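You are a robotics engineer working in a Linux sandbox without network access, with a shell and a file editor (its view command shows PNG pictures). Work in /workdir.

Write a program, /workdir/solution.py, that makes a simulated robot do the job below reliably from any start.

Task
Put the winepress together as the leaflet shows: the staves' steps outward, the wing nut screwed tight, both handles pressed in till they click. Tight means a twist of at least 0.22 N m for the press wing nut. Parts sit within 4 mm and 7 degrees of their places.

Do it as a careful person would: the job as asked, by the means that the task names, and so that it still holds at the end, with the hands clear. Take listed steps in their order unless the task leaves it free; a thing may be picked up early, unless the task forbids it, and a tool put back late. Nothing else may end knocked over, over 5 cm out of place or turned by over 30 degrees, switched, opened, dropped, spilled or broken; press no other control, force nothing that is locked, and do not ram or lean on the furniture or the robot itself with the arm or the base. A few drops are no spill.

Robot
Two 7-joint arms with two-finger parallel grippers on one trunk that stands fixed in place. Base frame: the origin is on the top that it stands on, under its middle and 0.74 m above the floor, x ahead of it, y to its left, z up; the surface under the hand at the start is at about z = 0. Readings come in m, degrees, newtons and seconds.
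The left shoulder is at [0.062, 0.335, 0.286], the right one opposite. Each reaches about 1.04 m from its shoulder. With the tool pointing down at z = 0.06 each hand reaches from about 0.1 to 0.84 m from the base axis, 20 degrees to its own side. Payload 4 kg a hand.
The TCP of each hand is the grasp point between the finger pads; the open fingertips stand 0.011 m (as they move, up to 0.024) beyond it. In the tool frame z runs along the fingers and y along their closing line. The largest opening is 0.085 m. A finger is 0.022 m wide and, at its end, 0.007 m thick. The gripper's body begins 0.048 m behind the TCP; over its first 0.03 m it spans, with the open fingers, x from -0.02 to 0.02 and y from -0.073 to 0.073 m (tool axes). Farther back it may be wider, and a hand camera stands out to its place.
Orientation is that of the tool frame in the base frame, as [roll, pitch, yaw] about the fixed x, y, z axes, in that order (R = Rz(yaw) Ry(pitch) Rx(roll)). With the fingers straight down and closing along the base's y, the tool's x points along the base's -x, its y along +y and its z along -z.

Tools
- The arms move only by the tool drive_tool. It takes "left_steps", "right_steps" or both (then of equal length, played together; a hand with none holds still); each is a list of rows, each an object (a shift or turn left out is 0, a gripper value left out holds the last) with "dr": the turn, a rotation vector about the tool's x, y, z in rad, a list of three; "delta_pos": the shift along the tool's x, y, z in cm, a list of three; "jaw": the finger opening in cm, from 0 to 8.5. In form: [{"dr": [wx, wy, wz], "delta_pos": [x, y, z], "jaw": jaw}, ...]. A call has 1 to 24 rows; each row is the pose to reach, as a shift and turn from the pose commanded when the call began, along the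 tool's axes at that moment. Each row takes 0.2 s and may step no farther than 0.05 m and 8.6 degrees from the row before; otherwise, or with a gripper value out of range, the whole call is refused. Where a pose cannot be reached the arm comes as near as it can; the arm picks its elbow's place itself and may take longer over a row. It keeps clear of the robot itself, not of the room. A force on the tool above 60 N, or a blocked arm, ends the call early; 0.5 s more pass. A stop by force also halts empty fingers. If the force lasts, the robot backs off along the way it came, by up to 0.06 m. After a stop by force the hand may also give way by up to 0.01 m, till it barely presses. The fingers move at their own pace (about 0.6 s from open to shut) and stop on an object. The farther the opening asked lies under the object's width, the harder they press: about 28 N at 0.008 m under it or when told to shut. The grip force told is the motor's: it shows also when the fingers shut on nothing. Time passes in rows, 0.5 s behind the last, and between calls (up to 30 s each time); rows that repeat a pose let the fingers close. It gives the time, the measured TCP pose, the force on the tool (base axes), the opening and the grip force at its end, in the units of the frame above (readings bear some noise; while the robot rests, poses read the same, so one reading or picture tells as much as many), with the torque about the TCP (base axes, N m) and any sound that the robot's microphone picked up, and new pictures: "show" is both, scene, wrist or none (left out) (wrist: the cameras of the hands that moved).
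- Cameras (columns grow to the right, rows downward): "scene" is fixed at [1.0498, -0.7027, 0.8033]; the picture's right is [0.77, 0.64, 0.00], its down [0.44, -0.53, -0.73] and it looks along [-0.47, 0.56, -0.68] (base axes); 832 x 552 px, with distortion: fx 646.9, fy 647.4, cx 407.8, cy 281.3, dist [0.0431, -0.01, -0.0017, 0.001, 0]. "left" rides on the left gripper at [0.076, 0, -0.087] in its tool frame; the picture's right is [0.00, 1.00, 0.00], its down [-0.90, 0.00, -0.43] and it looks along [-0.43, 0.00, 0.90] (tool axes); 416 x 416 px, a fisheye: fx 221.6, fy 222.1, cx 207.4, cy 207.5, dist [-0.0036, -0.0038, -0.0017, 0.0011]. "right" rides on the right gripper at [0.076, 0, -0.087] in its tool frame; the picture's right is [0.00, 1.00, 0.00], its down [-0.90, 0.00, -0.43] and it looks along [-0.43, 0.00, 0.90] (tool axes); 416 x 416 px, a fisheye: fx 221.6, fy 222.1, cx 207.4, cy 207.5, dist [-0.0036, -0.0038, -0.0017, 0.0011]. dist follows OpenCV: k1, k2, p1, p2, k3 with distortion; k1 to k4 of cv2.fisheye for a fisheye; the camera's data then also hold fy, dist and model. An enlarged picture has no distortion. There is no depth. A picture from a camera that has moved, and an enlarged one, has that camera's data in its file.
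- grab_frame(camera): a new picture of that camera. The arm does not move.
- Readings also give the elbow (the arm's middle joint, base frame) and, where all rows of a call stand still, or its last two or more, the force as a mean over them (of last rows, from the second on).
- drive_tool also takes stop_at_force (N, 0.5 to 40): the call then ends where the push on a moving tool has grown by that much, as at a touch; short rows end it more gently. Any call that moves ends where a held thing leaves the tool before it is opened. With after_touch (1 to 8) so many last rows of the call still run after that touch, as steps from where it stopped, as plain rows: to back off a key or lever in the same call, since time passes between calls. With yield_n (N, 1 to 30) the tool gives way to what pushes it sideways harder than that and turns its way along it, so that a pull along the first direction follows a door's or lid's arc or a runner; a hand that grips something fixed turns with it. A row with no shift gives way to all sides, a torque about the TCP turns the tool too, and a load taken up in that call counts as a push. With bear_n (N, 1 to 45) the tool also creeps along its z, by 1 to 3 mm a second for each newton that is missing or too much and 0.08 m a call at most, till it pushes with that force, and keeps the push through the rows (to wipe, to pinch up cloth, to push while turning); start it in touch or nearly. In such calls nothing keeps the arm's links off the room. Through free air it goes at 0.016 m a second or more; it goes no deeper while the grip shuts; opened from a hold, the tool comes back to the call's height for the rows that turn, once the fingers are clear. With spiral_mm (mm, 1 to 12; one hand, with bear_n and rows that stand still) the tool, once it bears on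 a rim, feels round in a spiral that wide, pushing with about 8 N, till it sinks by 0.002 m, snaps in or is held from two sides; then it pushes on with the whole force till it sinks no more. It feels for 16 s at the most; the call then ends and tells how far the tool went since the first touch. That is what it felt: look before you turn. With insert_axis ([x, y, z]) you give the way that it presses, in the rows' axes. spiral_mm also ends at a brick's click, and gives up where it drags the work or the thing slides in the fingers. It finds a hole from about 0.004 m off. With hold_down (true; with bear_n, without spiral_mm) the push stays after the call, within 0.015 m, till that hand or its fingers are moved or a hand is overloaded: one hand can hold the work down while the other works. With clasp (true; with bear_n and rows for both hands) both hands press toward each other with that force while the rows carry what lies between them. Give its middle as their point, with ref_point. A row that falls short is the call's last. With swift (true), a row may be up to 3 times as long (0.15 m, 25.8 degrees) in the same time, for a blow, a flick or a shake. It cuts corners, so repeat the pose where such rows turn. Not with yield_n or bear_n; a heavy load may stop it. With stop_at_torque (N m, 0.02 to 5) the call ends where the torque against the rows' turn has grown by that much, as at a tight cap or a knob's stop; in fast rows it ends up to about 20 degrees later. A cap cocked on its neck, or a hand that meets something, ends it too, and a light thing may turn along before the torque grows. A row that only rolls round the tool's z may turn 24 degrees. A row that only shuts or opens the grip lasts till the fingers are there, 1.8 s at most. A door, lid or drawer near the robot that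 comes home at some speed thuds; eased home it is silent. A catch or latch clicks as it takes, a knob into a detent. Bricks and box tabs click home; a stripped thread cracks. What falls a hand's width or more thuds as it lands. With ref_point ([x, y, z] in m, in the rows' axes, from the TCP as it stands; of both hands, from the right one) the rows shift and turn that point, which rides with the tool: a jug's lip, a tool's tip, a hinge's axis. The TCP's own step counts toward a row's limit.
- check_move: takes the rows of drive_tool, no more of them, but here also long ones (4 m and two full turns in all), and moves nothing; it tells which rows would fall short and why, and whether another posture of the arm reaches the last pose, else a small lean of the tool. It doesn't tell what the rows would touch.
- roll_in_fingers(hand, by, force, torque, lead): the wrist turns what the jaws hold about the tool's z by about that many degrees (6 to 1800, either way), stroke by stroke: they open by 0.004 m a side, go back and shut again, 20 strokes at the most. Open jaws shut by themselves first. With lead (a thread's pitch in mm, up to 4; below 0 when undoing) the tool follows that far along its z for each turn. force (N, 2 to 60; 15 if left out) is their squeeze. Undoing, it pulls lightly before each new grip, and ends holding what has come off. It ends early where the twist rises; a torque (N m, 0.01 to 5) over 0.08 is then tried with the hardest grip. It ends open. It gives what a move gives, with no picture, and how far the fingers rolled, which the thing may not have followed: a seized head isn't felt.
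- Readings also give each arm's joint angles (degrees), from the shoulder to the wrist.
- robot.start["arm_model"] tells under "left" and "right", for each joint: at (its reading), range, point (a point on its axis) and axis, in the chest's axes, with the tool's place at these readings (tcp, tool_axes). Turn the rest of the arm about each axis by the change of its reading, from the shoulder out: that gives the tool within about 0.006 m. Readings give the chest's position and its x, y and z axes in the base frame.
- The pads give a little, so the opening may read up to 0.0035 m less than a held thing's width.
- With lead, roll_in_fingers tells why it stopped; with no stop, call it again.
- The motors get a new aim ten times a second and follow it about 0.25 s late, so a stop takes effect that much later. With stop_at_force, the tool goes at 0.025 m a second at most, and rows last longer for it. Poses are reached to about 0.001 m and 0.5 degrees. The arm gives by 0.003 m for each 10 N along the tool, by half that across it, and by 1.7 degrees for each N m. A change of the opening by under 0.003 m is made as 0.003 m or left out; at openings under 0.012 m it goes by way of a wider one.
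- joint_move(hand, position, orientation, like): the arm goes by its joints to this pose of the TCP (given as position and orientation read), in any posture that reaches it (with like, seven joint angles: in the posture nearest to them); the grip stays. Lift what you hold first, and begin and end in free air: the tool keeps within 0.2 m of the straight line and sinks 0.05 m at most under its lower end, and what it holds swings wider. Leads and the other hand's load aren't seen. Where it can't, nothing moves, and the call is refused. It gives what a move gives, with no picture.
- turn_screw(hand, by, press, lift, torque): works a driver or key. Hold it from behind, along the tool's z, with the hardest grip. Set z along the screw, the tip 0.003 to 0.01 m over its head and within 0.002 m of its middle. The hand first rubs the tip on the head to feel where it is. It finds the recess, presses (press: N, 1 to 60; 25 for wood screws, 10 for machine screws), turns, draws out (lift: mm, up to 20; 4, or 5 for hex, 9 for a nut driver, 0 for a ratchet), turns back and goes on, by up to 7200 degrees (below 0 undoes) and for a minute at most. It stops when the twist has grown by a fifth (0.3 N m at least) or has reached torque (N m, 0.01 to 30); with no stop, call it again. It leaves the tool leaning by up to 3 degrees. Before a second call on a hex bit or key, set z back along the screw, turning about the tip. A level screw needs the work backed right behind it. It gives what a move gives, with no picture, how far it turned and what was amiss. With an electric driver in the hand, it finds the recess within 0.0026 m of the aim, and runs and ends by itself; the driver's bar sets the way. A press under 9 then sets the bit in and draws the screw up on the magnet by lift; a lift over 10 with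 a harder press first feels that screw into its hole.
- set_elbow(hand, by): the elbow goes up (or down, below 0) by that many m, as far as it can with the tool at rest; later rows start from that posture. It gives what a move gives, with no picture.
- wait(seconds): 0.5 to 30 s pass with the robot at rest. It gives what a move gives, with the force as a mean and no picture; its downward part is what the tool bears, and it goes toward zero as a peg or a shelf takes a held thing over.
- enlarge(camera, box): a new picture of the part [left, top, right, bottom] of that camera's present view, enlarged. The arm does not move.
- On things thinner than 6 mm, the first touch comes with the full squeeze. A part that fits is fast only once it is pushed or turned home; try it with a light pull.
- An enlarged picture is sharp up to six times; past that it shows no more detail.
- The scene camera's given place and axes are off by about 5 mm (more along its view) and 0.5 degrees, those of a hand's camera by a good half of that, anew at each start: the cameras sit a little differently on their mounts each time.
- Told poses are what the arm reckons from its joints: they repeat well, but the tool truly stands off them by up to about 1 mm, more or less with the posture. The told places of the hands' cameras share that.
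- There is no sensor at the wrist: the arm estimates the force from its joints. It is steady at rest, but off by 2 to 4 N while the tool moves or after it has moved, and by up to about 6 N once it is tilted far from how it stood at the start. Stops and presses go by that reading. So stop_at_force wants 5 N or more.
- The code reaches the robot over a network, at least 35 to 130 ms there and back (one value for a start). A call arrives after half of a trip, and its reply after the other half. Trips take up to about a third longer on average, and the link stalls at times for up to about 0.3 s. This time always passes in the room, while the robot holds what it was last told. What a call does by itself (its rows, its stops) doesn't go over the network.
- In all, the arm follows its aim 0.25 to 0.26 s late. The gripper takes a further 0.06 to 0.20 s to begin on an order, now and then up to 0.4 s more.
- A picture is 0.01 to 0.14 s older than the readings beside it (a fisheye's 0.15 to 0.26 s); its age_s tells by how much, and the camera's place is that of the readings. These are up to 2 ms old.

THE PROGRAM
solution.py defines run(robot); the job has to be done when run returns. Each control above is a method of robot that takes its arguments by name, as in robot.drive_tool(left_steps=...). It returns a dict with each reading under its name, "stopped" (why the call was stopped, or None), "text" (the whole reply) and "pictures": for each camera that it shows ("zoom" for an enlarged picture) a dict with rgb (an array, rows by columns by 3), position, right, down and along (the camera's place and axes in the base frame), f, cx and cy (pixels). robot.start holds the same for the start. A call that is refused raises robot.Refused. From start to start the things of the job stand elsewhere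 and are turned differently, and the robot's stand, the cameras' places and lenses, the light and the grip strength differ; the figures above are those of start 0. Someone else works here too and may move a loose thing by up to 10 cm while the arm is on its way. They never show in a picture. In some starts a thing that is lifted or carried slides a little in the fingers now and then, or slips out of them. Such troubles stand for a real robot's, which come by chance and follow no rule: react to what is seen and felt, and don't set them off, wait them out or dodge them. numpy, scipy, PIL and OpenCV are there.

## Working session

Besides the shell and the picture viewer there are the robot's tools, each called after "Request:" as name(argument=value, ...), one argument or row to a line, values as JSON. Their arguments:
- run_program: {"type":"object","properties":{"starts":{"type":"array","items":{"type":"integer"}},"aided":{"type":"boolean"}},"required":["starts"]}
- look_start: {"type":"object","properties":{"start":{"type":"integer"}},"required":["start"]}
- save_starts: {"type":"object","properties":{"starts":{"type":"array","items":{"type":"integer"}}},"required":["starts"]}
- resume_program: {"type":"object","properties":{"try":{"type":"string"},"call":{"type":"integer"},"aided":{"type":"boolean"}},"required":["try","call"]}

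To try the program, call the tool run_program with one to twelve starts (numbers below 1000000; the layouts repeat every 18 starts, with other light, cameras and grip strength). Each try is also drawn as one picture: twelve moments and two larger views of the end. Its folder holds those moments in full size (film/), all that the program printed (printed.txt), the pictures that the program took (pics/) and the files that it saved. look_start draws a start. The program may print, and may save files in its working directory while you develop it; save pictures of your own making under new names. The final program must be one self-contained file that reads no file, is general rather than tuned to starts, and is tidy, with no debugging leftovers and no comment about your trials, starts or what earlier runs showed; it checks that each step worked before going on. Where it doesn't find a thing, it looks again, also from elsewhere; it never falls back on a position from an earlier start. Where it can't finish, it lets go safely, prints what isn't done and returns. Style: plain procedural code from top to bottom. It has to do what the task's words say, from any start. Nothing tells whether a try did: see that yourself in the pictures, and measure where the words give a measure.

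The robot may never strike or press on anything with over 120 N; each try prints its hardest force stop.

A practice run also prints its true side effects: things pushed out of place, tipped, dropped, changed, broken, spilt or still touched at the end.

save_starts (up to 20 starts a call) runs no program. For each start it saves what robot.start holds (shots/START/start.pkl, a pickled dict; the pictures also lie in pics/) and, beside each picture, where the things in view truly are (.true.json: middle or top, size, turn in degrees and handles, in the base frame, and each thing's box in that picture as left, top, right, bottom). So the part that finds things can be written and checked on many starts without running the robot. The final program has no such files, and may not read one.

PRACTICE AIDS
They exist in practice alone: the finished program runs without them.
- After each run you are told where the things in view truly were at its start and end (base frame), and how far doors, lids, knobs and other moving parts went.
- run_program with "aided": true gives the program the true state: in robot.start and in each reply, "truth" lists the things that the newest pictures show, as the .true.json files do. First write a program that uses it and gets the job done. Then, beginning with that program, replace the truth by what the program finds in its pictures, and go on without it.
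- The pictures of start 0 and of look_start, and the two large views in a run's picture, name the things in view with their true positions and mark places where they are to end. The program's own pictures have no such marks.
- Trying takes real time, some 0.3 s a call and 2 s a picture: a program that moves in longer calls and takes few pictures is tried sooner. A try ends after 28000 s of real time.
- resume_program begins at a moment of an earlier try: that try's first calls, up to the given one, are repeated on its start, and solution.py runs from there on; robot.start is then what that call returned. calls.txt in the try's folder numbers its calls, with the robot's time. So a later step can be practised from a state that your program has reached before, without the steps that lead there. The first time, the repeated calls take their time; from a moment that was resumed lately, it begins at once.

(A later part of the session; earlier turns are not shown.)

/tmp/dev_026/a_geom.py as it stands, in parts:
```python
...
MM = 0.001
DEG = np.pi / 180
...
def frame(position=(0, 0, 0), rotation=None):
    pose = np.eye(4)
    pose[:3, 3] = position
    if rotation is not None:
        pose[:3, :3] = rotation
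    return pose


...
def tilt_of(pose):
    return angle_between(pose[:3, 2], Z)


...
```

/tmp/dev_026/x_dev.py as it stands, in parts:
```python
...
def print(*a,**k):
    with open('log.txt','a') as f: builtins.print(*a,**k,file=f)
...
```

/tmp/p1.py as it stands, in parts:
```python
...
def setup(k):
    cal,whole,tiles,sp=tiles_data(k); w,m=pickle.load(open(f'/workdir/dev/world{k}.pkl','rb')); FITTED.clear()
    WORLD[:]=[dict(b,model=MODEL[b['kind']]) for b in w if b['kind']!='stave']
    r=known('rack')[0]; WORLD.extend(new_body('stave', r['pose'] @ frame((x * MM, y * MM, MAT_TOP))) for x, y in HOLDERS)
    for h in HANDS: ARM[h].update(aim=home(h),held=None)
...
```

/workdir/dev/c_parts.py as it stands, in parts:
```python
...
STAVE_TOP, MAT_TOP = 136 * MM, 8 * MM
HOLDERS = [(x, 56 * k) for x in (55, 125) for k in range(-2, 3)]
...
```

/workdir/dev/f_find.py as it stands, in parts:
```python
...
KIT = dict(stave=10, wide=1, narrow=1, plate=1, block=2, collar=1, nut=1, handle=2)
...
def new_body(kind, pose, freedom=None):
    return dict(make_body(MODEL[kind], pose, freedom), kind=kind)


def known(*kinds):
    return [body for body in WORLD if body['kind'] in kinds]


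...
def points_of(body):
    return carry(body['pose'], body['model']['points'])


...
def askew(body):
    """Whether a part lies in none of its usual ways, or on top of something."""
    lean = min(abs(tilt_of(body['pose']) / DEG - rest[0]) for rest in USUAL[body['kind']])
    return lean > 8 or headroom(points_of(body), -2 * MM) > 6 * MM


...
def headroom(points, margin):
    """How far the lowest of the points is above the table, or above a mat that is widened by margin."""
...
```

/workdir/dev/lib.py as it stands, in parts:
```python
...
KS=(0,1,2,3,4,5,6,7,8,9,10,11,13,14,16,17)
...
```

```bash
cd /workdir; cat dev/h_task.py
```

```text
# ---------------------------------------------------------------- taking and setting down

LIFT = 32 * MM


def lower(hand, goal):
    """Feels its way to a pose, slowly at both ends; tells whether it got there without a touch."""
    poses = between(hand, ARM[hand]['aim'], goal, 2.5 * MM)
    if len(poses) > 10:
        poses = poses[:6] + poses[6:-3:4] + poses[-3:]
    return not drive(hand, poses, stop_at_force=8)['stopped']


def way_out(body):
    """The level shift that brings a part on the table out from under the stand's rim."""
    points = points_of(body) - the_stand()['pose'][:3, 3]
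    nearest = min(points * (1, 1, 0) + X * (points[:, 2:] > 0.025), key=np.linalg.norm)
    return unit(nearest) * max(0, 0.095 - np.linalg.norm(nearest))


def take(plan):
    """Grips a part and lifts it; tells whether it sits well, and has put it back if it does not."""
    hand, body, start = plan['hand'], plan['body'], plan['start']
    arm, lay, name = ARM[hand], body['pose'], NAME[body['kind']]
    travel(hand, shifted(start, 0.025 * Z), plan['jaw'])
    if not lower(hand, start):
        start = shifted(start, Z * (tool(hand) - start)[2, 3])
        if distance(tool(hand)[:3, 3], plan['start'][:3, 3]) > 3 * MM:
            BOTCHED.append(plan['start'])
            raise Trouble(f'the fingers met something on their way to the {name}')
    set_jaw(hand, 0)
    if abs(opening(hand) - plan['width']) > 4 * MM:
        BOTCHED.append(plan['start'])
        set_jaw(hand, max(plan['jaw'], opening(hand) + 8 * MM))
        raise Trouble(f'the fingers missed the {name}')
    arm.update(held=body, grip=inverse(start) @ lay, width=opening(hand))
    EMPTIED.add(body.pop('holder', None))
    out = way_out(body)
    if out.any():
        start, lay = shifted(start, out), shifted(lay, out)
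        lower(hand, shifted(start, MM * Z))
    go(hand, shifted(arm['aim'], LIFT * Z), step=0.01)
    pinched = carry(inverse(arm['grip']), 0.018 * Z)
    if not watch(hand, (hand, 'scene')):
        MISTAKEN.append((body['kind'], middle_of(body) - LIFT * Z))
        lower(hand, start)
        let_go(hand, plan['jaw'])
        raise Trouble(f'the fingers hold something other than the {name}')
    sunk = (carry(tool(hand), 0.018 * Z) - carry(body['pose'], pinched))[2]
    if sunk > 5 * MM:
        lower(hand, shifted(start, (sunk - MM) * Z))
        if tool(hand)[2, 3] - start[2, 3] - sunk < 3 * MM:
            let_go(hand, plan['jaw'])
            body['pose'] = lay
            return False
        go(hand, shifted(start, (LIFT + sunk) * Z), step=0.01)
    return True


def let_go(hand, jaw):
    ARM[hand]['held'] = None
    set_jaw(hand, jaw)
    go(hand, *column(hand, ARM[hand]['aim'], ARM[hand]['aim'][2, 3] + 0.04))


def play_in_fingers(hand, slack):
    """The spread of a held part's pose: it can slide along the pads and swivel between them."""
    axes = tool(hand)[:3, :3]
    lever = ARM[hand]['held']['pose'][:3, 3] - carry(tool(hand), 0.018 * Z)
    spread = np.diag([1.5 * MM * slack, 0.7 * MM, MM * slack, 0.5 * DEG, 3 * DEG * slack, 0.7 * DEG])
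    effect = np.block([[axes, np.cross(axes.T, lever).T], [np.zeros((3, 3)), axes]]) @ spread
    return effect @ effect.T


def slid_poses(hand, views):
    """The likeliest poses that a held part may have come to by sliding and swivelling in the fingers."""
    body, pads = ARM[hand]['held'], tool(hand) @ frame(0.018 * Z)
    poses = [body['pose']]
    if body['kind'] == 'stave' and any(view['camera'] == hand for view in views):
        poses.append(body['pose'] @ upright((-6.2 * MM, 0, 0), np.pi))
    poses = [turned_about(pads[:3, 3], pads[:3, 1] * angle * DEG, pose) for pose in poses for angle in range(-30, 31, 3)]
    return likeliest(views, body, poses, lattice(15 * MM * pads[:3, 0], 15 * MM * pads[:3, 2]))


def watch(hand, cameras, target=None):
    """Sees how a held part sits in the fingers and, given a point on the press, where the press stands.

    Tells whether the part could be made out.
    """
    body = ARM[hand]['held']
    around = [] if target is None else [target + 0.045 * way for way in (X, -X, Y, -Y, -Z)]
    views = [look(camera, np.vstack([extent(body)] + around), 15 * MM) for camera in cameras]
    part = refit(views, body, [body['pose']], play_in_fingers(hand, 1), FINE)
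    if part['support'] < 0.85:
        moved = refit(views, body, slid_poses(hand, views), play_in_fingers(hand, 2), FINE)
        part = moved if moved['support'] > part['support'] + 0.05 else part
    if target is not None:
        fit_with_press(views, body, part)
    if part['support'] > 0.55:
        body['pose'] = part['pose']
        ARM[hand]['grip'] = inverse(tool(hand)) @ part['pose']
        TINT.setdefault(body['kind'], tint(views, body))
    return part['support'] > 0.55


def fit_with_press(views, body, part):
    """Fits part, a copy of the body, together with the press, and notes where the press stands."""
    stand = the_stand()
    press = dict(stand, freedom=FLAT * (0.4, 0.4, 30, 1, 1, 0.15))
    fit(views, [part, press], FINE, all_but(body, stand), nudged=True)
    if press['support'] < 0.5:
        raise Trouble('the press is not where it was')
    move_press(upright(press['pose'][:3, 3] * (1, 1, 0), yaw_of(press['pose'])))
    part['pose'] = shifted(part['pose'], -Z * press['pose'][2, 3])


def set_down(hand, goals):
    """Puts a held part down on a mat, at the easiest of the goals."""
    arm = ARM[hand]
    choice = best_goal(hand, goals, 0.01)
    if not choice:
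        return False
    goal, jaw = choice
    travel(hand, shifted(goal @ inverse(arm['grip']), 0.03 * Z))
    watch(hand, (hand, 'scene'))
    go(hand, shifted(goal @ inverse(arm['grip']), 0.012 * Z))
    lower(hand, shifted(goal @ inverse(arm['grip']), -1.5 * MM * Z))
    let_go(hand, jaw)
    return True


def put_aside(hand):
    body = ARM[hand]['held']
    if not any(set_down(hand, goals) for goals in layovers(body)):
        raise Trouble(f'there is no room to put the {NAME[body["kind"]]} down')


# ---------------------------------------------------------------- building the press

ORDER = ['stave'] * 10 + ['wide', 'narrow', 'plate', 'block', 'block', 'collar', 'nut', 'handle', 'handle']
# Heights over the table: where a part comes to rest when it is put on, and where it first meets the press.
SEAT = dict(wide=76 * MM, narrow=114 * MM, plate=54.5 * MM, block=99.5 * MM, collar=149.5 * MM, nut=169.8 * MM)
NUT_SEAT = 158.4 * MM
MOUTH = dict(stave=SOCKET_TOP, wide=STAVE_TOP, narrow=STAVE_TOP, handle=NUT_SEAT + 15.8 * MM)
NUT_PITCH = 1.75 * MM
TIGHT = 0.55


def seats(kind):
    """The poses that the next part of a kind may take, and how far above them it enters the press."""
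    stand = the_stand()['pose']
    if kind == 'stave':
        places = [spin @ frame((SOCKET_RADIUS, 0, SOCKET_FLOOR)) for spin in spins(360, 36)]
    elif kind == 'handle':
        places = [fitted('nut')[0] @ frame((x * MM, 0, 5.9 * MM)) for x in (-46, 46)]
    else:
        places = [frame(Z * (SEAT[kind] + 25 * MM * len(fitted(kind))))]
    places = [stand @ p for p in places if all(distance(p[:3, 3], q[:3, 3]) > 0.015 for q in fitted(kind))]
    if kind == 'stave':
        shoulder = ARM[hand_for(np.mean([middle_of(b) for b in known('stave')], 0))]['shoulder']
        places = [max(places, key=lambda place: distance(place[:3, 3], shoulder))]
    goals = [upright(p[:3, 3], yaw_of(p)) @ spin for p in places for spin in spins(360, SYMMETRY[kind])]
    return goals, MOUTH.get(kind, SPINDLE_TOP) - goals[0][2, 3]


def cost_from(body, pose, goals, entry):
    """What it would cost to take a body to one of the goals if it lay at this pose."""
    now, body['pose'] = body['pose'], pose
    plan = best_plan([body], goals, entry)
    body['pose'] = now
    return plan['cost'] if plan else np.inf


def choose(bodies):
    """A plan for one of the bodies: straight to its seat or, if that is too awkward, to a layover; or None."""
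    seat_poses, entry = seats(bodies[0]['kind'])
    plan = best_plan(bodies, seat_poses, entry + 7 * MM)
    for body in bodies[:2]:
        goals, height, onward = seat_poses, entry + 7 * MM, 0
        for poses in layovers(body) if not plan or plan['cost'] > 4 else ():
            costs = np.array([cost_from(body, pose, goals, height) for pose in poses] + [np.inf])
            goals = [pose for pose, cost in zip(poses, costs) if cost < costs.min() + 0.7]
            height, onward = 0.01, onward + costs.min() + 0.7
            relay = best_plan([body], goals, height)
            if relay and (not plan or relay['cost'] + onward < plan['cost']):
                plan = dict(relay, layovers=goals, cost=relay['cost'] + onward)
    return plan


def plan_take(kind):
    """Picks the next part of a kind, a stray one first if it is within easy reach, looks at it and plans its grip."""
    if kind in missing():
        search(kind)
    studied = [body for body in known(kind) if askew(body)]
    for body in studied:
        study(body)
    strays = [body for body in known(kind) if 'holder' not in body]
    plan = choose(strays) if strays else None
    if len(strays) < len(known(kind)) and (not plan or plan['cost'] > 15):
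        plan = choose([body for body in known(kind) if 'holder' in body]) or plan
    if plan and not any(plan['body'] is body for body in studied):
        hand, body = plan['hand'], plan['body']
        travel(hand, lookout(hand, body, yaw_and_lean(hand, plan['start'])[0]), plan['jaw'])
        sight(hand, body)
        plan = choose([body])
    if not plan:
        for body in strays:
            MISTAKEN.append((kind, middle_of(body)))
            forget(body)
        raise Trouble(f'no grip was found for the {NAME[kind]}')
    return plan


def fetch(kind):
    """Gets a part into a hand, gripped so that it can go to its seat; gives the hand."""
    for _ in range(6):
        plan = plan_take(kind)
        if not take(plan):
            continue
        if 'layovers' not in plan:
            return plan['hand']
        if not set_down(plan['hand'], plan['layovers']):
            put_aside(plan['hand'])
    raise Trouble(f'the {NAME[kind]} could not be gripped the right way')


def push_in(hand, end, slack):
    """Lowers the held part to the tool pose end, feeling round if it catches; tells whether it got there."""
    arm = ARM[hand]
    lower(hand, shifted(end, -2 * MM * Z))
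    if tool(hand)[2, 3] - end[2, 3] > slack:
        drive(hand, [arm['aim']] * 2, bear_n=8, spiral_mm=4, insert_axis=(-arm['aim'][2, :3]).tolist())
        if tool(hand)[2, 3] - end[2, 3] > 2 * MM:
            lower(hand, shifted(arm['aim'], Z * (end[2, 3] - 2 * MM - arm['aim'][2, 3])))
    return tool(hand)[2, 3] - end[2, 3] < slack


def insert(hand):
    """Puts the held part into its seat and lets it go; from then on it rides with the press."""
    arm, stand = ARM[hand], the_stand()
    kind = arm['held']['kind']
    goals, entry = seats(kind)
    choice = best_goal(hand, goals, entry + 7 * MM)
    if not choice:
        put_aside(hand)
        raise Trouble(f'the {NAME[kind]} sat awry in the fingers')
    seat, jaw = inverse(stand['pose']) @ choice[0], choice[1]

    def above(height):
        pose = shifted(stand['pose'] @ seat @ inverse(arm['grip']), Z * (entry + height))
        if strain(hand, pose) > 1 or np.linalg.norm(turn_vector(inverse(planned) @ pose)) > 30 * DEG:
            raise Trouble(f'the {NAME[kind]} has turned in the fingers')
        return pose

    planned, mouth = choice[0] @ inverse(arm['grip']), choice[0][:3, 3] + Z * entry
    make_room(hand, above(7 * MM))
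    cross(hand, above(7 * MM))
    watch(hand, ('scene', other(hand)), mouth)
    for attempt in range(3):
        plumb(hand, above(7 * MM))
        if not watch(hand, CAMERAS if attempt or kind in ('wide', 'narrow', 'handle') else (hand, 'scene'), mouth):
            raise Trouble(f'the {NAME[kind]} cannot be made out in the fingers')
        go(hand, above(3.5 * MM))
        if push_in(hand, release_pose(stand['pose'] @ seat, arm['grip']), min(5 * MM, entry / 2)):
            arm['held']['seat'] = seat
            return let_go(hand, jaw)
    raise Trouble(f'the {NAME[kind]} would not go in')


def seen_seated(body, cameras, heights):
    """Whether these cameras show a part in its seat; it is also looked for at the heights (mm) over it."""
    stand = the_stand()
    body['pose'] = stand['pose'] @ body['seat']
    views = [look(camera, extent(body), 20 * MM) for camera in cameras]
    poses = [shifted(body['pose'], Z * height * MM) for height in heights]
    part = refit(views, body, poses, LOOSE * (0.4, 0.4, 0.7, 0.3, 0.3, 0.2), FINE)
    fit_with_press(views, body, part)
    body['pose'] = part['pose']
    miss = inverse(stand['pose'] @ body['seat']) @ part['pose']
    return part['support'] > 0.55 and np.linalg.norm(miss[:3, 3]) < 3.3 * MM and tilt_of(miss) < 5 * DEG


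def check_seat(body):
    """Makes sure by sight that a part sits in its seat; if it does not, it counts as loose again."""
    hand = min(HANDS, key=lambda h: distance(tool(h)[:3, 3], middle_of(body)))
    if not seen_seated(body, (hand, 'scene'), [0]):
        withdraw()
        find_press()
        if not seen_seated(body, CAMERAS, range(0, 41, 4)):
            del body['seat']
            raise Trouble(f'the {NAME[body["kind"]]} is not seated')


def twist(hand):
    return READ[hand + '_torque'][2]


def turn_nut(hand, angle, step, **options):
    """Turns the gripped nut clockwise by rows of step; tells whether the torque stopped it."""
    start = ARM[hand]['aim']
    poses = [start @ frame(Z * a * NUT_PITCH / (2 * np.pi), turn(Z * a)) for a in np.arange(step, angle + DEG / 2, step)]
    return bool(drive(hand, poses, **options)['stopped'])


def tighten(hand, angle):
    """Turns the nut slowly, through about the angle at most; tells whether it got tight."""
    end = yaw_and_lean(hand, tool(hand))[0] - angle
    while yaw_and_lean(hand, tool(hand))[0] > end:
        if turn_nut(hand, 20 * DEG, DEG, stop_at_torque=0.35) or twist(hand) > 0.35:
            for _ in range(7):
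                drive(hand, [ARM[hand]['aim'] @ frame(rotation=turn(Z * 0.8 * DEG))] * 3)
                if twist(hand) > TIGHT and act('wait', seconds=0.5) and twist(hand) > TIGHT:
                    return True
    return False


def see_nut(hand, nut):
    views = [look(hand, extent(nut)), look('scene', extent(the_stand()))]
    freedom = np.array([MM, MM, MM, 0.01, 0.01, 0.2])
    part = refit(views, nut, [nut['pose']], freedom)
    if part['support'] < 0.8:
        part = refit(views, nut, [nut['pose'] @ spin for spin in spins(180, 12)], freedom)
    fit_with_press(views, nut, part)
    if part['support'] < 0.5:
        raise Trouble('the wing nut is not to be seen')
    nut['pose'] = upright(part['pose'][:3, 3], yaw_of(part['pose']))


def screw_nut(nut):
    """Runs the nut down by half turns, gripping its hub between the wings, and tightens it."""
    hand = min(HANDS, key=lambda h: strain(h, pointing(nut['pose'][:3, 3] + 0.05 * Z, 0)) + 0.1 * (h != 'left'))
    stopped = False
    for _ in range(26):
        hub = nut['pose'][:3, 3] + 26.5 * MM * Z
        ahead = bearing(hand, pointing(hub, 0))
        wings = 60 * DEG + wrap(yaw_of(nut['pose']) - ahead - 60 * DEG, np.pi)
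        start = pointing(hub, ahead + wings)
        travel(hand, shifted(start, 0.012 * Z), 44 * MM)
        if not lower(hand, start):
            raise Trouble('the fingers came down on the wing nut')
        set_jaw(hand, 0)
        if abs(opening(hand) - 32 * MM) > 2.5 * MM:
            set_jaw(hand, opening(hand) + 10 * MM)
            raise Trouble('the fingers missed the hub of the wing nut')
        angle = min(180 * DEG, wings + 90 * DEG)
        if stopped or nut['pose'][2, 3] < NUT_SEAT + 1.5 * MM:
            tight, stopped = tighten(hand, angle - 10 * DEG), False
        else:
            tight, stopped = False, turn_nut(hand, angle, 10 * DEG, stop_at_torque=0.6)
        nut['pose'] = shifted(tool(hand), -26.5 * MM * Z) @ frame(rotation=DOWN) @ upright((0, 0, 0), 24 * DEG * tight)
        set_jaw(hand, 44 * MM)
        go(hand, shifted(ARM[hand]['aim'], 0.03 * Z))
        see_nut(hand, nut)
        if tight and nut['pose'][2, 3] < NUT_SEAT + 1.5 * MM:
            return
    raise Trouble('the wing nut did not get tight')


def press_handle(handle):
    """Presses a handle home with the shut fingers, harder step by step till it clicks."""
    top = carry(handle['pose'], 51.5 * MM * Z)
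    hand = min(HANDS, key=lambda h: distance(ARM[h]['shoulder'], top) + 0.1 * (ARM[h]['aim'][2, 3] > 0.4))
    pose = eased(hand, pointing(top + 0.05 * Z, bearing(hand, pointing(top, 0))))
    pose = frame(top + 5 * MM * Z, pose[:3, :3]) @ frame(-Z * fingertip(0))
    travel(hand, shifted(pose, 0.015 * Z), 0)
    go(hand, pose)
    idle = force(hand)[2]
    for depth in np.arange(3, 60, 2.5) * MM:
        clicked = 'snap' in HEARD
        reply = drive(hand, [shifted(pose, -Z * depth)] * 3)
        if clicked or reply['stopped'] or force(hand)[2] - idle > 50 or tool(hand)[2, 3] < pose[2, 3] - 0.011:
            break
    go(hand, shifted(pose, 0.015 * Z), step=0.015)
    if 'snap' not in HEARD:
        raise Trouble('the handle did not click')


def add_part(kind):
    """Brings the next part to its place on the press and makes it fast."""
    stand = the_stand()
    holding = [hand for hand in HANDS if ARM[hand]['held']]
    if not any('seat' in body for body in known(kind)):
        hand = holding[0] if holding else fetch(kind)
        HEARD.clear()
        insert(hand)
    body = next(body for body in known(kind) if 'seat' in body)
    if not body.get('checked'):
        check_seat(body)
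        body['checked'] = True
    if kind == 'nut':
        screw_nut(body)
    if kind == 'handle' and 'snap' not in HEARD:
        press_handle(body)
    place = inverse(stand['pose']) @ body['pose']
    forget(body)
    FITTED.append((kind, place))
    stand['model'] = joined(stand['model'], body['model'], place)


def build(kind):
    """Adds one part; after a mishap it steps back, looks at the press again and tries anew."""
    MISTAKEN.clear()
    BOTCHED.clear()
    for attempt in range(12):
        try:
            if attempt:
                withdraw()
                find_press()
            for hand in HANDS:
                if ARM[hand]['held'] and attempt % 3 == 2:
                    put_aside(hand)
            if attempt % 4 == 3 and not any(ARM[hand]['held'] or 'seat' in body for hand in HANDS for body in WORLD):
                withdraw()
                survey()
            return add_part(kind)
        except Trouble as trouble:
            print(f'Trying again: {trouble}.')
    raise Trouble(f'the {NAME[kind]} could not be fitted')


def run(robot):
    connect(robot)
    try:
        rise()
        calibrate()
        survey()
        for kind in ORDER:
            build(kind)
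    except (Trouble, Lost, robot.Refused) as trouble:
        left = [NAME[kind] for kind in ORDER[len(FITTED):]]
        print(f'Stopped: {trouble}. Not done: {", ".join(left)}.')
    for hand in HANDS:
        try:
            if ARM[hand]['held']:
                put_aside(hand)
            go_home(hand)
        except (Trouble, robot.Refused) as trouble:
            print(f'The {hand} hand could not be cleared: {trouble}.')
```

```bash
cd /workdir; cat dev/x_dev.py dev/y_log.py dev/z_drop.py dev/lib.py /tmp/p1.py; ls runs | tail -30
```

```text
import pickle,time
np.set_printoptions(precision=2,suppress=True,linewidth=170)
SHOT=[0]
def draw(v,bodies,others=(),k=1.5):
    im=cv2.resize(np.clip(v['image'],0,255).astype('u1')[...,::-1],None,fx=k,fy=k,interpolation=cv2.INTER_CUBIC)
    for b in bodies:
        e=seen_edges(v,b,list(bodies)+list(others))
        if len(e)<4: continue
        uv=project(v,carry(b['pose'],e[:,:3])); _,_,miss,clear,sc=match_edges(v,b['pose'],e,1.2*MM)
        for p,m,c,s in zip(uv,miss,clear,sc):
            cv2.circle(im,tuple(np.round((p+.5)*k-.5).astype(int)),1,(0,255,255) if c>.25 and abs(m)<max(.8*MM,1/s) else (255,0,255),-1)
    return im
def show(tag,views,bodies,others=()):
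    for v in views:
        SHOT[0]+=1; cv2.imwrite(f'd{SHOT[0]:03d}_{tag}.jpg',draw(v,bodies,others))
def P(T): return f'{T[:3,3]*1000} {turn_vector(T)/DEG}'
def save(name): pickle.dump((MOUNT,ARM,WORLD,LENS),open('/workdir/dev/'+name+'.pkl','wb'))
def load(robot,name):
    m,a,w,l=pickle.load(open('/workdir/dev/'+name+'.pkl','rb')); LINK['robot']=robot; READ.update(robot.start)
    MOUNT.update(m); ARM.update(a); WORLD[:]=w; LENS.update(l)
def add(kind,pose,**kw):
    b=dict(make_body(MODEL[kind],pose,FLAT),kind=kind,**kw); WORLD.append(b); return b
def get(kind,k=0): return [b for b in WORLD if b['kind']==kind][k]
import builtins
def print(*a,**k):
    with open('log.txt','a') as f: builtins.print(*a,**k,file=f)
def rep(tag,h,r=None):
    d=tool(h)[:3,3]-ARM[h]['aim'][:3,3]
    print(tag,'t',READ['clock'],tool(h)[:3,3]*1000,'F',force(h),'T',READ[h+'_torque'],'o',opening(h),READ[h+'_grasp_force'],'|',' '.join(l for l in READ['text'].splitlines() if not l.startswith(('left','right','chest','clock','truth')))[:300])


import sys, traceback, copy
T0=time.time()
def _tag(): return f"[{READ.get('clock',0):.0f}s #{CALLS[0]} {time.time()-T0:.0f}r]"
CALLS=[0]; LASTFIT={}
def _wrap(name,after=None,before=None):
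    f=globals()[name]
    def g(*a,**k):
        s=before(*a,**k) if before else None
        try: r=f(*a,**k)
        except Trouble as t:
            if after and name in('sight','study','watch','seen_seated','see_nut'): _shots(name+'_bad')
            raise
        if after: after(r,s,*a,**k)
        return r
    globals()[name]=g
def _act(r,s,control,**k):
    CALLS[0]+=1
    if control in('enlarge','grab_frame'): return
    x=' '.join(l for l in r['text'].splitlines() if not l.startswith(('left','right','chest','clock','truth')))
    if x.strip():
        h='left' if 'left_steps' in k or k.get('hand')=='left' else 'right'
        x=x.replace('the commanded pose is now the measured one','').replace('by the amount asked','')
        print('     ',_tag(),sys._getframe(3).f_code.co_name,h[0],tool(h)[:3,3]*1000,'F',force(h),'Tz',twist(h),'o',opening(h),x[:200])
_wrap('act',_act)
def _fit(r,s,views,bodies,reaches,others=(),**k): LASTFIT.update(views=views,bodies=bodies,others=others)
_wrap('fit',_fit)
def _shots(tag,bodies=None):
    if LASTFIT: show(f"{len(FITTED)}_{tag}",LASTFIT['views'],bodies or LASTFIT['bodies'],[o for o in LASTFIT['others'] if not bodies or not any(o is b for b in bodies)])
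def _sup(): return ' '.join(f"{b['kind']}={b['support']:.2f}/{b['shown']}" for b in LASTFIT['bodies'])
def _d(a,b): return f"{(b[:3,3]-a[:3,3])*1000} {turn_vector(b@inverse(a))/DEG}"
def _b(hand,body,*a): return body['pose'].copy(),the_stand()['pose'].copy()
def _sight(r,s,hand,body): print('  sight',_tag(),_d(s[0],body['pose']),'z',round(body['pose'][2,3]*1000,1),'tilt',round(tilt_of(body['pose'])/DEG),f"{merit(LASTFIT['views'],body):.2f}"); _shots('sight',[body])
_wrap('sight',_sight,_b)
def _study(r,s,body): print('  study',_tag(),middle_of(body)*1000,'up',body['pose'][2,:3],'low',round(points_of(body)[:,2].min()*1000,1),f"{merit(LASTFIT['views'],body):.2f}"); _shots('study',[body])
_wrap('study',_study)
def _watch(r,s,hand,cams,target=None):
    b=ARM[hand]['held']; R=tool(hand)[:3,:3].T
    print('  watch',_tag(),R@(b['pose'][:3,3]-s[0][:3,3])*1000,R@turn_vector(b['pose']@inverse(s[0]))/DEG,'st',(the_stand()['pose']-s[1])[:2,3]*1000,round(wrap(yaw_of(the_stand()['pose'])-yaw_of(s[1]))/DEG,1),_sup()); _shots('watch')
_wrap('watch',_watch,lambda hand,*a:_b(hand,ARM[hand]['held']))
def _seat(r,s,body,*a): print('  seat',_tag(),r,P(inverse(the_stand()['pose']@body['seat'])@body['pose']),'st',(the_stand()['pose']-s[1])[:2,3]*1000,_sup()); _shots('seat')
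_wrap('seen_seated',_seat,lambda body,*a:_b(0,body))
def _nut(r,s,hand,nut): print('  nut',_tag(),(nut['pose'][:3,3]-the_stand()['pose'][:3,3])*1000,'slip',round(wrap(yaw_of(nut['pose'])-yaw_of(s[0]),np.pi)/DEG,1),'stand',the_stand()['pose'][:2,3]*1000,round(yaw_of(the_stand()['pose'])/DEG,1),_sup())
_wrap('see_nut',_nut,_b)
_wrap('tighten',lambda r,s,hand,a:print('  tighten',r,twist(hand)))
def _take(plan):
    h=plan['hand']; e=plan['goal']@inverse(plan['grip'])
    print('  take',_tag(),h,plan['start'][:3,3]*1000,f"cost {plan['cost']:.1f} crowd {plan['crowding']:.1f} lean {lean_of(plan['start'])/DEG:.0f},{lean_of(e)/DEG:.0f} w {plan['width']*1000:.0f} jaw {plan['jaw']*1000:.0f}",'RELAY'*('layovers' in plan))
_wrap('take',lambda r,s,p:r or print('  PUT BACK'),_take)
_wrap('push_in',lambda r,s,hand,end,sl:print('  push',_tag(),r,(tool(hand)-end)[:3,3]*1000,'F',force(hand),'o',opening(hand),'q',np.round(READ[hand+'_joint angles']).astype(int)))
_wrap('press_handle',lambda r,s,b:print('  pressed',_tag(),HEARD))
def _world(r,s,*a):
    if len(FITTED)+len(EMPTIED)>0: print('world',_tag(),' '.join(f"{b['kind']}({middle_of(b)[0]*1000:.0f},{middle_of(b)[1]*1000:.0f},{middle_of(b)[2]*1000:.0f};{yaw_of(b['pose'])/DEG:.0f},{tilt_of(b['pose'])/DEG:.0f}|{b.get('merit',0):.2f})" for b in known(ORDER[len(FITTED)]) if 'merit' in b),missing()); return
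    print('world',_tag(),' '.join(f"{b['kind']}({b['pose'][0,3]*1000:.0f},{b['pose'][1,3]*1000:.0f},{b['pose'][2,3]*1000:.0f};{yaw_of(b['pose'])/DEG:.0f},{tilt_of(b['pose'])/DEG:.0f}|{b.get('merit',b.get('support',0)):.2f})" for b in WORLD if b['kind']!='stave' or 'merit' in b),missing())
for n in('survey','search_tiles'): _wrap(n,_world)
def _look(v,s,camera,*a):
    if sys._getframe(2).f_code.co_name=='calibrate': return
    f=sys._getframe(2); f=f.f_back if f.f_code.co_name=='<listcomp>' else f
    if f.f_code.co_name=='calibrate': return
    W=[{k:x for k,x in b.items() if k not in('views','model')} for b in WORLD]
    A={h:dict(ARM[h],held=None if not ARM[h]['held'] else [b is ARM[h]['held'] for b in WORLD].index(True)) for h in HANDS}
    R={k:x for k,x in READ.items() if k not in('pictures','truth')}; R['TINT']=TINT; R['last']=LINK.get('lost')
    pickle.dump((dict(v,image=cv2.imencode('.jpg',np.clip(v['image']+.5,0,255).astype('u1'),[1,98,cv2.IMWRITE_JPEG_SAMPLING_FACTOR,cv2.IMWRITE_JPEG_SAMPLING_FACTOR_444])[1]),W,A,R,MOUNT,FITTED),open(f'v{CALLS[0]:04d}_{len(FITTED)}_{f.f_code.co_name}_{camera}.pkl','wb'))
_wrap('look',_look)
def _go(r,s,hand,*g,**k):
    if ARM[hand]['held'] and g and sys._getframe(2).f_code.co_name=='cross': LEGS.append(f"{distance(s[:2,3],tool(hand)[:2,3])*1000:.0f}@{points_of(ARM[hand]['held'])[:,2].min()*1000:.0f}")
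LEGS=[]
_wrap('go',_go,lambda hand,*g,**k:tool(hand))
_wrap('cross',lambda r,s,*a:LEGS and print('  legs',*[l for l in LEGS if int(l.split('@')[0])>3]),lambda *a:LEGS.clear())
def _state():
    strip=lambda b:{k:v for k,v in b.items() if k!='views'}
    W=[strip(b) for b in WORLD]; A={h:dict(ARM[h],held=None if not ARM[h]['held'] else W[[b is ARM[h]['held'] for b in WORLD].index(True)]) for h in HANDS}
    pickle.dump((MOUNT,A,W,{c:dict(v,image=np.zeros(v['image'].shape[:2],'u1')) for c,v in LENS.items()},FITTED,(MISTAKEN,EMPTIED,TINT,UNTOUCHED),CALLS[0]),open(f'state{len(FITTED)}.pkl','wb'))
def _build(kind): print(f'== {len(FITTED)} {kind}',_tag()); _state()
_wrap('build',None,_build)
_run=run
def run(robot):
    try:
        if RESUME:
            m,a,w,l,f,mi,c=pickle.load(open(RESUME,'rb')); LINK['robot']=robot; READ.update(robot.start)
            MOUNT.update(m); ARM.update(a); WORLD[:]=w; LENS.update(l); FITTED[:]=f; MISTAKEN[:]=mi[0]; EMPTIED.update(mi[1]); TINT.update(mi[2]); UNTOUCHED.update(mi[3]); CALLS[0]=c
            g=globals(); real=g['build']; skip=[len(f)]
            def b2(kind):
                if skip[0]: skip[0]-=1
                else: real(kind)
            for n in('connect','calibrate','survey','swing_to','rise'): g[n]=lambda *a:None
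            g['build']=b2
        _run(robot)
        print('END',_tag(),len(FITTED),'stand',P(the_stand()['pose']))
        for k,p in FITTED: print('   ',k,f'r {np.hypot(*p[:2,3])*1000:.1f} z {p[2,3]*1000:.1f} tilt {tilt_of(p)/DEG:.1f} yaw {yaw_of(p)/DEG:.1f}',end=';')
        v=[look(c,extent(the_stand()),.01) for c in CAMERAS]
        cv2.imwrite('final.jpg',np.hstack([cv2.resize(np.clip(x['image'],0,255).astype('u1')[...,::-1],(416,416)) for x in v]))
    except Exception: print(traceback.format_exc())
RESUME=None


RNG=np.random.RandomState(); DROPPED={}; LEFT=[None]
_go0=go
def go(hand,*goals,jaw=None,step=0.04):
    arm=ARM[hand]; k=len(FITTED)
    if arm['held'] and goals and sys._getframe(1).f_code.co_name=='cross' and k not in DROPPED:
        if LEFT[0] is None: LEFT[0]=RNG.uniform(0.02,0.2)
        poses,start=[],arm['aim']
        for g in goals: poses+=between(hand,start,g,step); start=g
        prev=arm['aim']
        for i,p in enumerate(poses[:21]):
            LEFT[0]-=distance(p[:3,3],prev[:3,3]); prev=p
            if LEFT[0]<0:
                LEFT[0]=None; DROPPED[k]=1; part=poses[:i+3]; rows=rows_to(hand,part); rows[i]['jaw']=min(8.5,100*arm['width']+.6)
                lost=arm['held']; act('drive_tool',**{hand+'_steps':rows}); arm['aim']=tool(hand); arm['held']=None
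                forget(lost); LINK['lost']=middle_of(lost); print('DROP',k,lost['kind'],_tag(),middle_of(lost)*1000,'low',round(points_of(lost)[:,2].min()*1000),'r',round(distance(middle_of(lost)[:2],the_stand()['pose'][:2,3])*1000))
                SNAP.append(k)
                raise Trouble('dropped on purpose')
    return _go0(hand,*goals,jaw=jaw,step=step)
SNAP=[]
_fp0=find_press
def find_press():
    _fp0()
    if SNAP:
        m=LINK['lost']*(1,1,0); v=tile_views(m)
        cv2.imwrite(f'drop{SNAP.pop():02d}.jpg',np.hstack([cv2.resize(np.clip(x['image'],0,255).astype('u1')[...,::-1],(416,416)) for x in v]))
SKIPPED=[]
def search(kind):
    place=LINK.get('lost',the_stand()['pose'][:3,3])*(1,1,0)
    near=[place]+[place+(x,y,0) for x in(-.1,.1) for y in(-.1,.1)]
    if search_tiles(kind,near,(USUAL,FALLEN,PROPPED),None) or search_tiles(kind,near[:1],(USUAL,FALLEN,PROPPED),0): return
    raise Lost('not found')
_build0=build
def build(kind):
    LEFT[0]=None
    try: _build0(kind)
    except (Lost,Trouble) as t:
        print('SKIPPED',len(FITTED),t)
        if kind not in('stave','wide','narrow','handle'): raise Trouble('skip')
        withdraw()
        FITTED.append((kind,frame((0,0,-1))))
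import time,sys,pickle,json,os; sys.path.insert(0,'/workdir/dev')
from mont import mont
exec(''.join(open('/workdir/dev/'+f+'.py').read() for f in ['a_geom','b_shapes','c_parts','d_fit','e_arm','f_find','g_plan','h_task','x_dev'] if os.path.exists('/workdir/dev/'+f+'.py')))
import builtins; print=builtins.print
def survey_data(k):
    o,_,a,r=pickle.load(open(f'/workdir/runs/020_start{k}/survey.pkl','rb'))
    for v in o.values(): v['image']=v['image'].astype('f')
    ARM.update(a); READ.update(r); reset_mounts(); return o
def ray(v,u,w):
    T=camera_pose(v); d=np.r_[(np.array([u,w])-v['c'])/v['f'],1.]
    for _ in range(30): d[:2]+=(np.array([u,w])-pixels(v,d))/v['f']*(1 if v['lens']!='fisheye' else 1+d[:2]@d[:2]*.5)
    return T[:3,3],unit(T[:3,:3]@d)
def tri(*rays):
    A=sum(np.eye(3)-np.outer(d,d) for c,d in rays); b=sum((np.eye(3)-np.outer(d,d))@c for c,d in rays); p=np.linalg.solve(A,b); return p*1000,[round(np.linalg.norm(np.cross(p-c,d))*1000,1) for c,d in rays]
def onz(r,z): return (r[0]+r[1]*(z-r[0][2])/r[1][2])*1000
KS=(0,1,2,3,4,5,6,7,8,9,10,11,13,14,16,17)
def tiles_data(k):
    import glob
    cal,whole,tiles,m,sp,a,l,r=pickle.load(open(glob.glob(f'/workdir/runs/02[12]_start{k}/survey.pkl')[0],'rb'))
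    for v in cal+list(whole.values())+sum(tiles.values(),[]): v['image']=v['image'].astype('f')
    ARM.update(a); READ.update(r); LENS.update(l); MOUNT.update(m); WORLD.clear(); return cal,whole,tiles,sp
def truth(k): return json.load(open(f'/workdir/shots/{k}/pics/000_scene.true.json'))['things']
def u8(v): return np.ascontiguousarray(np.clip(v['image'],0,255).astype('u1')[...,::-1])
def yaws(lo,hi,step): return [upright((0,0,0),a*DEG) for a in np.arange(lo,hi,step)]
def ready(k):
    cal,whole,tiles,sp=tiles_data(k); m,sp,nu=pickle.load(open('/workdir/dev/cals.pkl','rb'))[k]; MOUNT.update(m)
    for v,n in zip(cal,nu): v['nudge']=n
    st=add('stand',sp); return cal,whole,tiles,st
def loadv(f):
    v,W,A,R,M,F=pickle.load(open(f,'rb')); v['image']=cv2.imdecode(v['image'],1).astype('f')
    WORLD[:]=[dict(b,model=MODEL[b['kind']]) for b in W]; FITTED[:]=F; MOUNT.update(M); READ.update(R); TINT.clear(); TINT.update(R.get('TINT',{})); LINK.clear(); LINK.update({'lost':R['last']} if R.get('last') is not None else {})
    for k,p in F: the_stand()['model']=joined(the_stand()['model'],MODEL[k],p)
    for h in HANDS: ARM[h]=dict(A[h],held=None if A[h]['held'] is None else WORLD[A[h]['held']])
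    return v
def justv(f):
    v=pickle.load(open(f,'rb'))[0]; v['image']=cv2.imdecode(v['image'],1).astype('f'); return v
exec(open('/workdir/dev/lib.py').read())
def setup(k):
    cal,whole,tiles,sp=tiles_data(k); w,m=pickle.load(open(f'/workdir/dev/world{k}.pkl','rb')); FITTED.clear()
    WORLD[:]=[dict(b,model=MODEL[b['kind']]) for b in w if b['kind']!='stave']
    r=known('rack')[0]; WORLD.extend(new_body('stave', r['pose'] @ frame((x * MM, y * MM, MAT_TOP))) for x, y in HOLDERS)
    for h in HANDS: ARM[h].update(aim=home(h),held=None)
def desc(p):
    h=p['hand']; e=p['goal']@inverse(p['grip'])
    return f"{h[0]}{p['cost']:.1f}"+(f"/L{lean_of(p['start'])/DEG:.0f},{lean_of(e)/DEG:.0f}" if lean_of(p['start'])+lean_of(e)>.1 else '')+(f"/w{p['width']*1000:.0f}" if p['body']['kind']=='stave' and p['width']>.012 else '')+('R' if 'layovers' in p else '')+(f"/c{p['crowding']:.1f}" if p['crowding']>.5 else '')
if __name__=='__main__':
  for k in map(int,sys.argv[1:]):
    setup(k); t0=time.time(); out=[]
    for kind in ORDER:
        for n in range(3):
            try: p=choose(known(kind))
            except Trouble as t: out.append(str(t)); p=None; break
            out.append((kind[:2] if kind!='stave' else '')+':'*(kind!='stave')+desc(p)); p['body']['pose']=p['goal']
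            if 'layovers' not in p: break
        if not p: break
        st=the_stand(); place=inverse(st['pose'])@p['goal']
        if kind=='nut': place=upright(Z*NUT_SEAT,k*1.1)
        forget(p['body']); FITTED.append((kind,place)); st['model']=joined(st['model'],p['body']['model'],place)
    print(k,' '.join(out),round(time.time()-t0),flush=True)
021_start4
021_start5
021_start6
021_start7
021_start8
021_start9
022_start13
022_start14
022_start16
022_start17
023_start0
023_start2
023_start3
023_start4
024_start0
024_start2
024_start3
024_start4
025_start10
025_start3
025_start5
025_start7
026_start10
026_start13
026_start17
026_start7
027_start1
027_start6
027_start8
027_start9
```

```bash
cd /workdir; python3 - <<'E'
s=open('/tmp/p1.py').read()
s=s.replace("WORLD.extend(new_body('stave', r['pose'] @ frame((x * MM, y * MM, MAT_TOP))) for x, y in HOLDERS)","WORLD.extend(dict(new_body('stave', r['pose'] @ frame((x * MM, y * MM, MAT_TOP))),holder=(x,y)) for x, y in HOLDERS)")
s=s.replace("            out.append((kind[:2]","            if not p: out.append('NONE '+kind); break\n            out.append((kind[:2]")
s=s.replace("setup(k); t0=time.time(); out=[]","setup(k); t0=time.time(); out=[f\"askew:{[b['kind'] for b in known(*KIT) if askew(b)]}\"]")
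open('/tmp/p1.py','w').write(s)
E
(OMP_NUM_THREADS=1 timeout 560 python3 /tmp/p1.py 0 1 6 7 8 9 11 > /tmp/p1a.txt 2>&1 &) ; OMP_NUM_THREADS=1 timeout 560 python3 /tmp/p1.py 10 13 14 16 17 3 5 > /tmp/p1b.txt 2>&1; sleep 5; cat /tmp/p1a.txt /tmp/p1b.txt
```

```text
0 askew:[] r1.5 r1.4 r1.4 r1.4 r1.4 r1.4 r1.4 r1.4 r1.5 r1.5 wi:l0.9 na:l0.7 pl:r0.3 bl:r0.2 bl:r0.3 co:r0.8 nu:l0.5 ha:l2.8/L39,45 ha:r4.0/L29,52 8
1 askew:['block'] r1.5 r1.5 r1.4 r1.4 r1.4 r1.4 r1.4 r1.4 r1.5 r1.5 wi:l0.6 na:l0.4 pl:r0.3 bl:r0.2 bl:r1.1/L4,12 co:r0.7 nu:l0.5 ha:l3.1/L30,52 ha:l3.1/L39,45/c0.6 8
6 askew:[] r1.5 r1.4 r1.4 r1.4 r1.4 r1.4 r1.4 r1.4 r1.5 r1.5 wi:l0.9 na:l0.6 pl:r0.3 bl:r0.2 bl:r0.3 co:r0.8 nu:l0.5 ha:l3.2/L30,52 ha:l3.6R ha:l3.2/L32,52 36
7 askew:[] r1.5 r1.4 r1.4 r1.4 r1.4 r1.4 r1.4 r1.4 r1.4 r1.5 wi:l0.8 na:l0.9 pl:r0.4 bl:r0.4 bl:r0.4 co:r1.5/L12,12 nu:l0.5/L7,0 ha:l2.7/L46,37 ha:l3.8/L7,6R ha:r2.8/L46,37 35
8 askew:[] r1.8 r1.7 r1.5 r1.4 r1.4 r1.4 r1.4 r1.4 r1.5 r1.5 wi:l0.6 na:l0.7 pl:r0.3 bl:r0.3 bl:r0.3 co:r0.8 nu:l0.4 ha:l3.9/L29,52 ha:l4.6/L2,6R ha:r2.7/L39,45 30
9 askew:['block'] r1.5 r1.4 r1.4 r1.4 r1.4 r1.4 r1.4 r1.4 r1.4 r1.5 wi:l0.8 na:l0.6 pl:r0.3 bl:r0.3 bl:r1.2/L6,12 co:r0.8 nu:l0.5/L11,0 ha:l0.2 ha:l3.7R ha:l2.8/L46,37 37
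10 askew:['block'] r1.5 r1.4 r1.4 r1.4 r1.4 r1.4 r1.4 r1.4 r1.4 r1.5 wi:l0.9 na:l1.0/L12,12 pl:r0.3 bl:r0.3 bl:r0.6/L14,0 co:r1.1 nu:l0.6 ha:l0.2 ha:l1.1/L12,12 10
13 askew:[] r1.6 r1.6 r1.4 r1.4 r1.4 r1.4 r1.4 r1.4 r1.5 r1.5 wi:l0.7 na:l0.6 pl:r0.3 bl:r0.2 bl:r0.2 co:r0.9 nu:l1.4/L23,12 ha:l0.4 ha:l2.7/L32,52 8
14 askew:[] r1.5 r1.4 r1.4 r1.4 r1.4 r1.4 r1.4 r1.4 r1.5 r1.5 wi:l0.6 na:l0.6 pl:r0.3 bl:r0.3 bl:r0.3 co:r1.2 nu:l0.6/L7,0 ha:l2.7/L39,45 ha:l3.9/L31,52 10
16 askew:[] r2.0 r1.9 r1.5 r1.5 r1.4 r1.4 r1.4 r1.4 r1.4 r1.6 wi:l0.9 na:l0.6 pl:r0.4 bl:r0.3 bl:r0.3 co:r0.8 nu:l0.6/L9,0 ha:l2.6/L46,38 ha:l3.0/L47,38 8
17 askew:[] r1.8 r1.8 r1.5 r1.4 r1.4 r1.4 r1.4 r1.4 r1.4 r1.5 wi:l0.9 na:l0.6 pl:r0.3 bl:r0.3 bl:r0.2 co:r1.7/L12,12 nu:l0.4 ha:l3.1/L45,38 ha:l3.9/L55,30/c1.0 9
3 askew:[] r1.5 r1.4 r1.4 r1.4 r1.4 r1.4 r1.4 r1.4 r1.5 r1.5 wi:l0.8 na:l0.6 pl:r0.3 bl:r0.2 bl:r0.3 co:r1.5/L11,12 nu:l0.5 ha:l4.3/L2,9R ha:r2.9/L39,45 ha:l4.9R ha:l2.7/L39,45 106
5 askew:[] r1.9 r1.9 r1.5 r1.5 r1.4 r1.4 r1.4 r1.4 r1.5 r1.5 wi:l0.8 na:l0.6 pl:r0.4 bl:r0.3 bl:r0.3 co:r1.0 nu:l0.6 ha:l3.1/L47,38 ha:l3.6/L40,45 8
```

```bash
cd /workdir; cat > /tmp/q1.py <<'E'
exec(open('/tmp/p1.py').read().split("if __name__")[0])
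for k in KS:
    setup(k)
    print(k,' '.join(f"{b['kind'][:3]}({tilt_of(b['pose'])/DEG:.0f},{headroom(points_of(b),-2*MM)*1000:.0f})"+'*'*askew(b) for b in known(*KIT) if b['kind']!='stave'))
E
python3 /tmp/q1.py; grep -h "^world" runs/02[4-7]*/log.txt | grep stand | cut -c1-600 | head -5
```

```text
world [56s #47 220r] stand(532,-80,0;-119,0|0.98) mat(570,233,0;-3,0|0.82) rack(564,-354,-0;-0,0|0.56) leaflet(374,-29,-0;1,0|0.74) tub(367,-628,0;0,0|0.97) plate(459,-470,9;-4,0|1.31) collar(417,-289,9;0,0|1.31) nut(679,372,9;134,0|1.22) block(515,-256,7;0,1|1.22) block(487,-382,7;16,2|1.11) narrow(487,292,8;87,0|1.06) handle(542,182,15;-180,82|0.93) wide(651,173,8;87,0|0.92) handle(426,160,16;19,84|0.90) {}
world [54s #47 221r] stand(530,6,-0;-84,0|0.97) mat(466,287,0;-1,0|0.71) rack(460,-305,0;-0,0|0.52) leaflet(264,-12,0;-0,0|0.78) tub(267,-579,-0;-0,0|0.91) block(415,-286,9;0,2|1.30) collar(269,-276,2;0,1|1.27) plate(375,-387,9;-1,0|1.23) nut(563,378,9;32,1|1.23) handle(408,183,9;1,0|1.14) narrow(386,356,9;74,0|1.10) handle(343,183,9;4,0|1.06) block(408,-150,4;-1,13|1.03) wide(549,229,10;90,0|0.87) {}
world [56s #47 221r] stand(433,7,-0;87,0|0.98) mat(512,279,0;1,0|0.80) rack(509,-306,0;-0,0|0.51) leaflet(311,17,-0;-4,0|0.73) tub(318,-580,0;0,0|0.91) plate(433,-408,9;-0,0|1.25) collar(314,-270,1;-0,1|1.25) nut(645,419,7;106,1|1.20) block(465,-209,10;-1,0|1.18) handle(425,203,16;-4,85|1.08) handle(419,231,14;-97,83|1.07) narrow(424,332,8;91,0|1.07) block(508,-297,8;73,2|1.04) wide(596,225,8;91,0|0.96) {}
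world [55s #47 222r] stand(566,72,-0;-155,0|0.95) mat(561,374,0;-0,0|0.72) rack(564,-206,0;0,0|0.53) leaflet(364,41,0;4,0|0.72) tub(377,-480,0;-0,0|0.91) plate(458,-316,9;0,0|1.36) block(516,-108,8;0,0|1.24) collar(440,-216,9;0,1|1.24) block(537,-182,8;14,1|1.22) narrow(475,428,8;91,1|1.16) nut(673,531,8;159,11|1.15) handle(506,269,9;-4,0|1.09) wide(660,366,8;81,1|1.04) handle(548,305,16;-179,83|0.99) {}
world [54s #47 191r] stand(581,-41,-0;-179,0|0.97) mat(516,297,0;3,0|0.68) rack(511,-304,0;0,0|0.57) leaflet(312,-79,-0;-4,0|0.78) tub(319,-576,0;-2,0|0.71) block(466,-285,9;1,2|1.34) collar(375,-277,10;0,1|1.32) nut(646,420,9;37,1|1.28) plate(408,-378,9;3,0|1.24) handle(400,186,9;5,1|1.15) narrow(379,322,7;159,1|1.13) handle(465,189,9;11,0|1.10) block(422,-160,8;67,14|1.06) wide(601,233,8;86,0|1.01) {}Traceback (most recent call last):
  File "/tmp/q1.py", line 4, in <module>
    print(k,' '.join(f"{b['kind'][:3]}({tilt_of(b['pose'])/DEG:.0f},{headroom(points_of(b),-2*MM)*1000:.0f})"+'*'*askew(b) for b in known(*KIT) if b['kind']!='stave'))
            ~~~~~~~~^^^^^^^^^^^^^^^^^^^^^^^^^^^^^^^^^^^^^^^^^^^^^^^^^^^^^^^^^^^^^^^^^^^^^^^^^^^^^^^^^^^^^^^^^^^^^^^^^^^^^^^^^^^^^^^^^^^^^^^^^^^^^^^^^^^^^^^^^^^^^^^^^^
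  File "/tmp/q1.py", line 4, in <genexpr>
    print(k,' '.join(f"{b['kind'][:3]}({tilt_of(b['pose'])/DEG:.0f},{headroom(points_of(b),-2*MM)*1000:.0f})"+'*'*askew(b) for b in known(*KIT) if b['kind']!='stave'))
                                                                                                              ~~~^~~~~~~~~
TypeError: can't multiply sequence by non-int of type 'numpy.bool'
```

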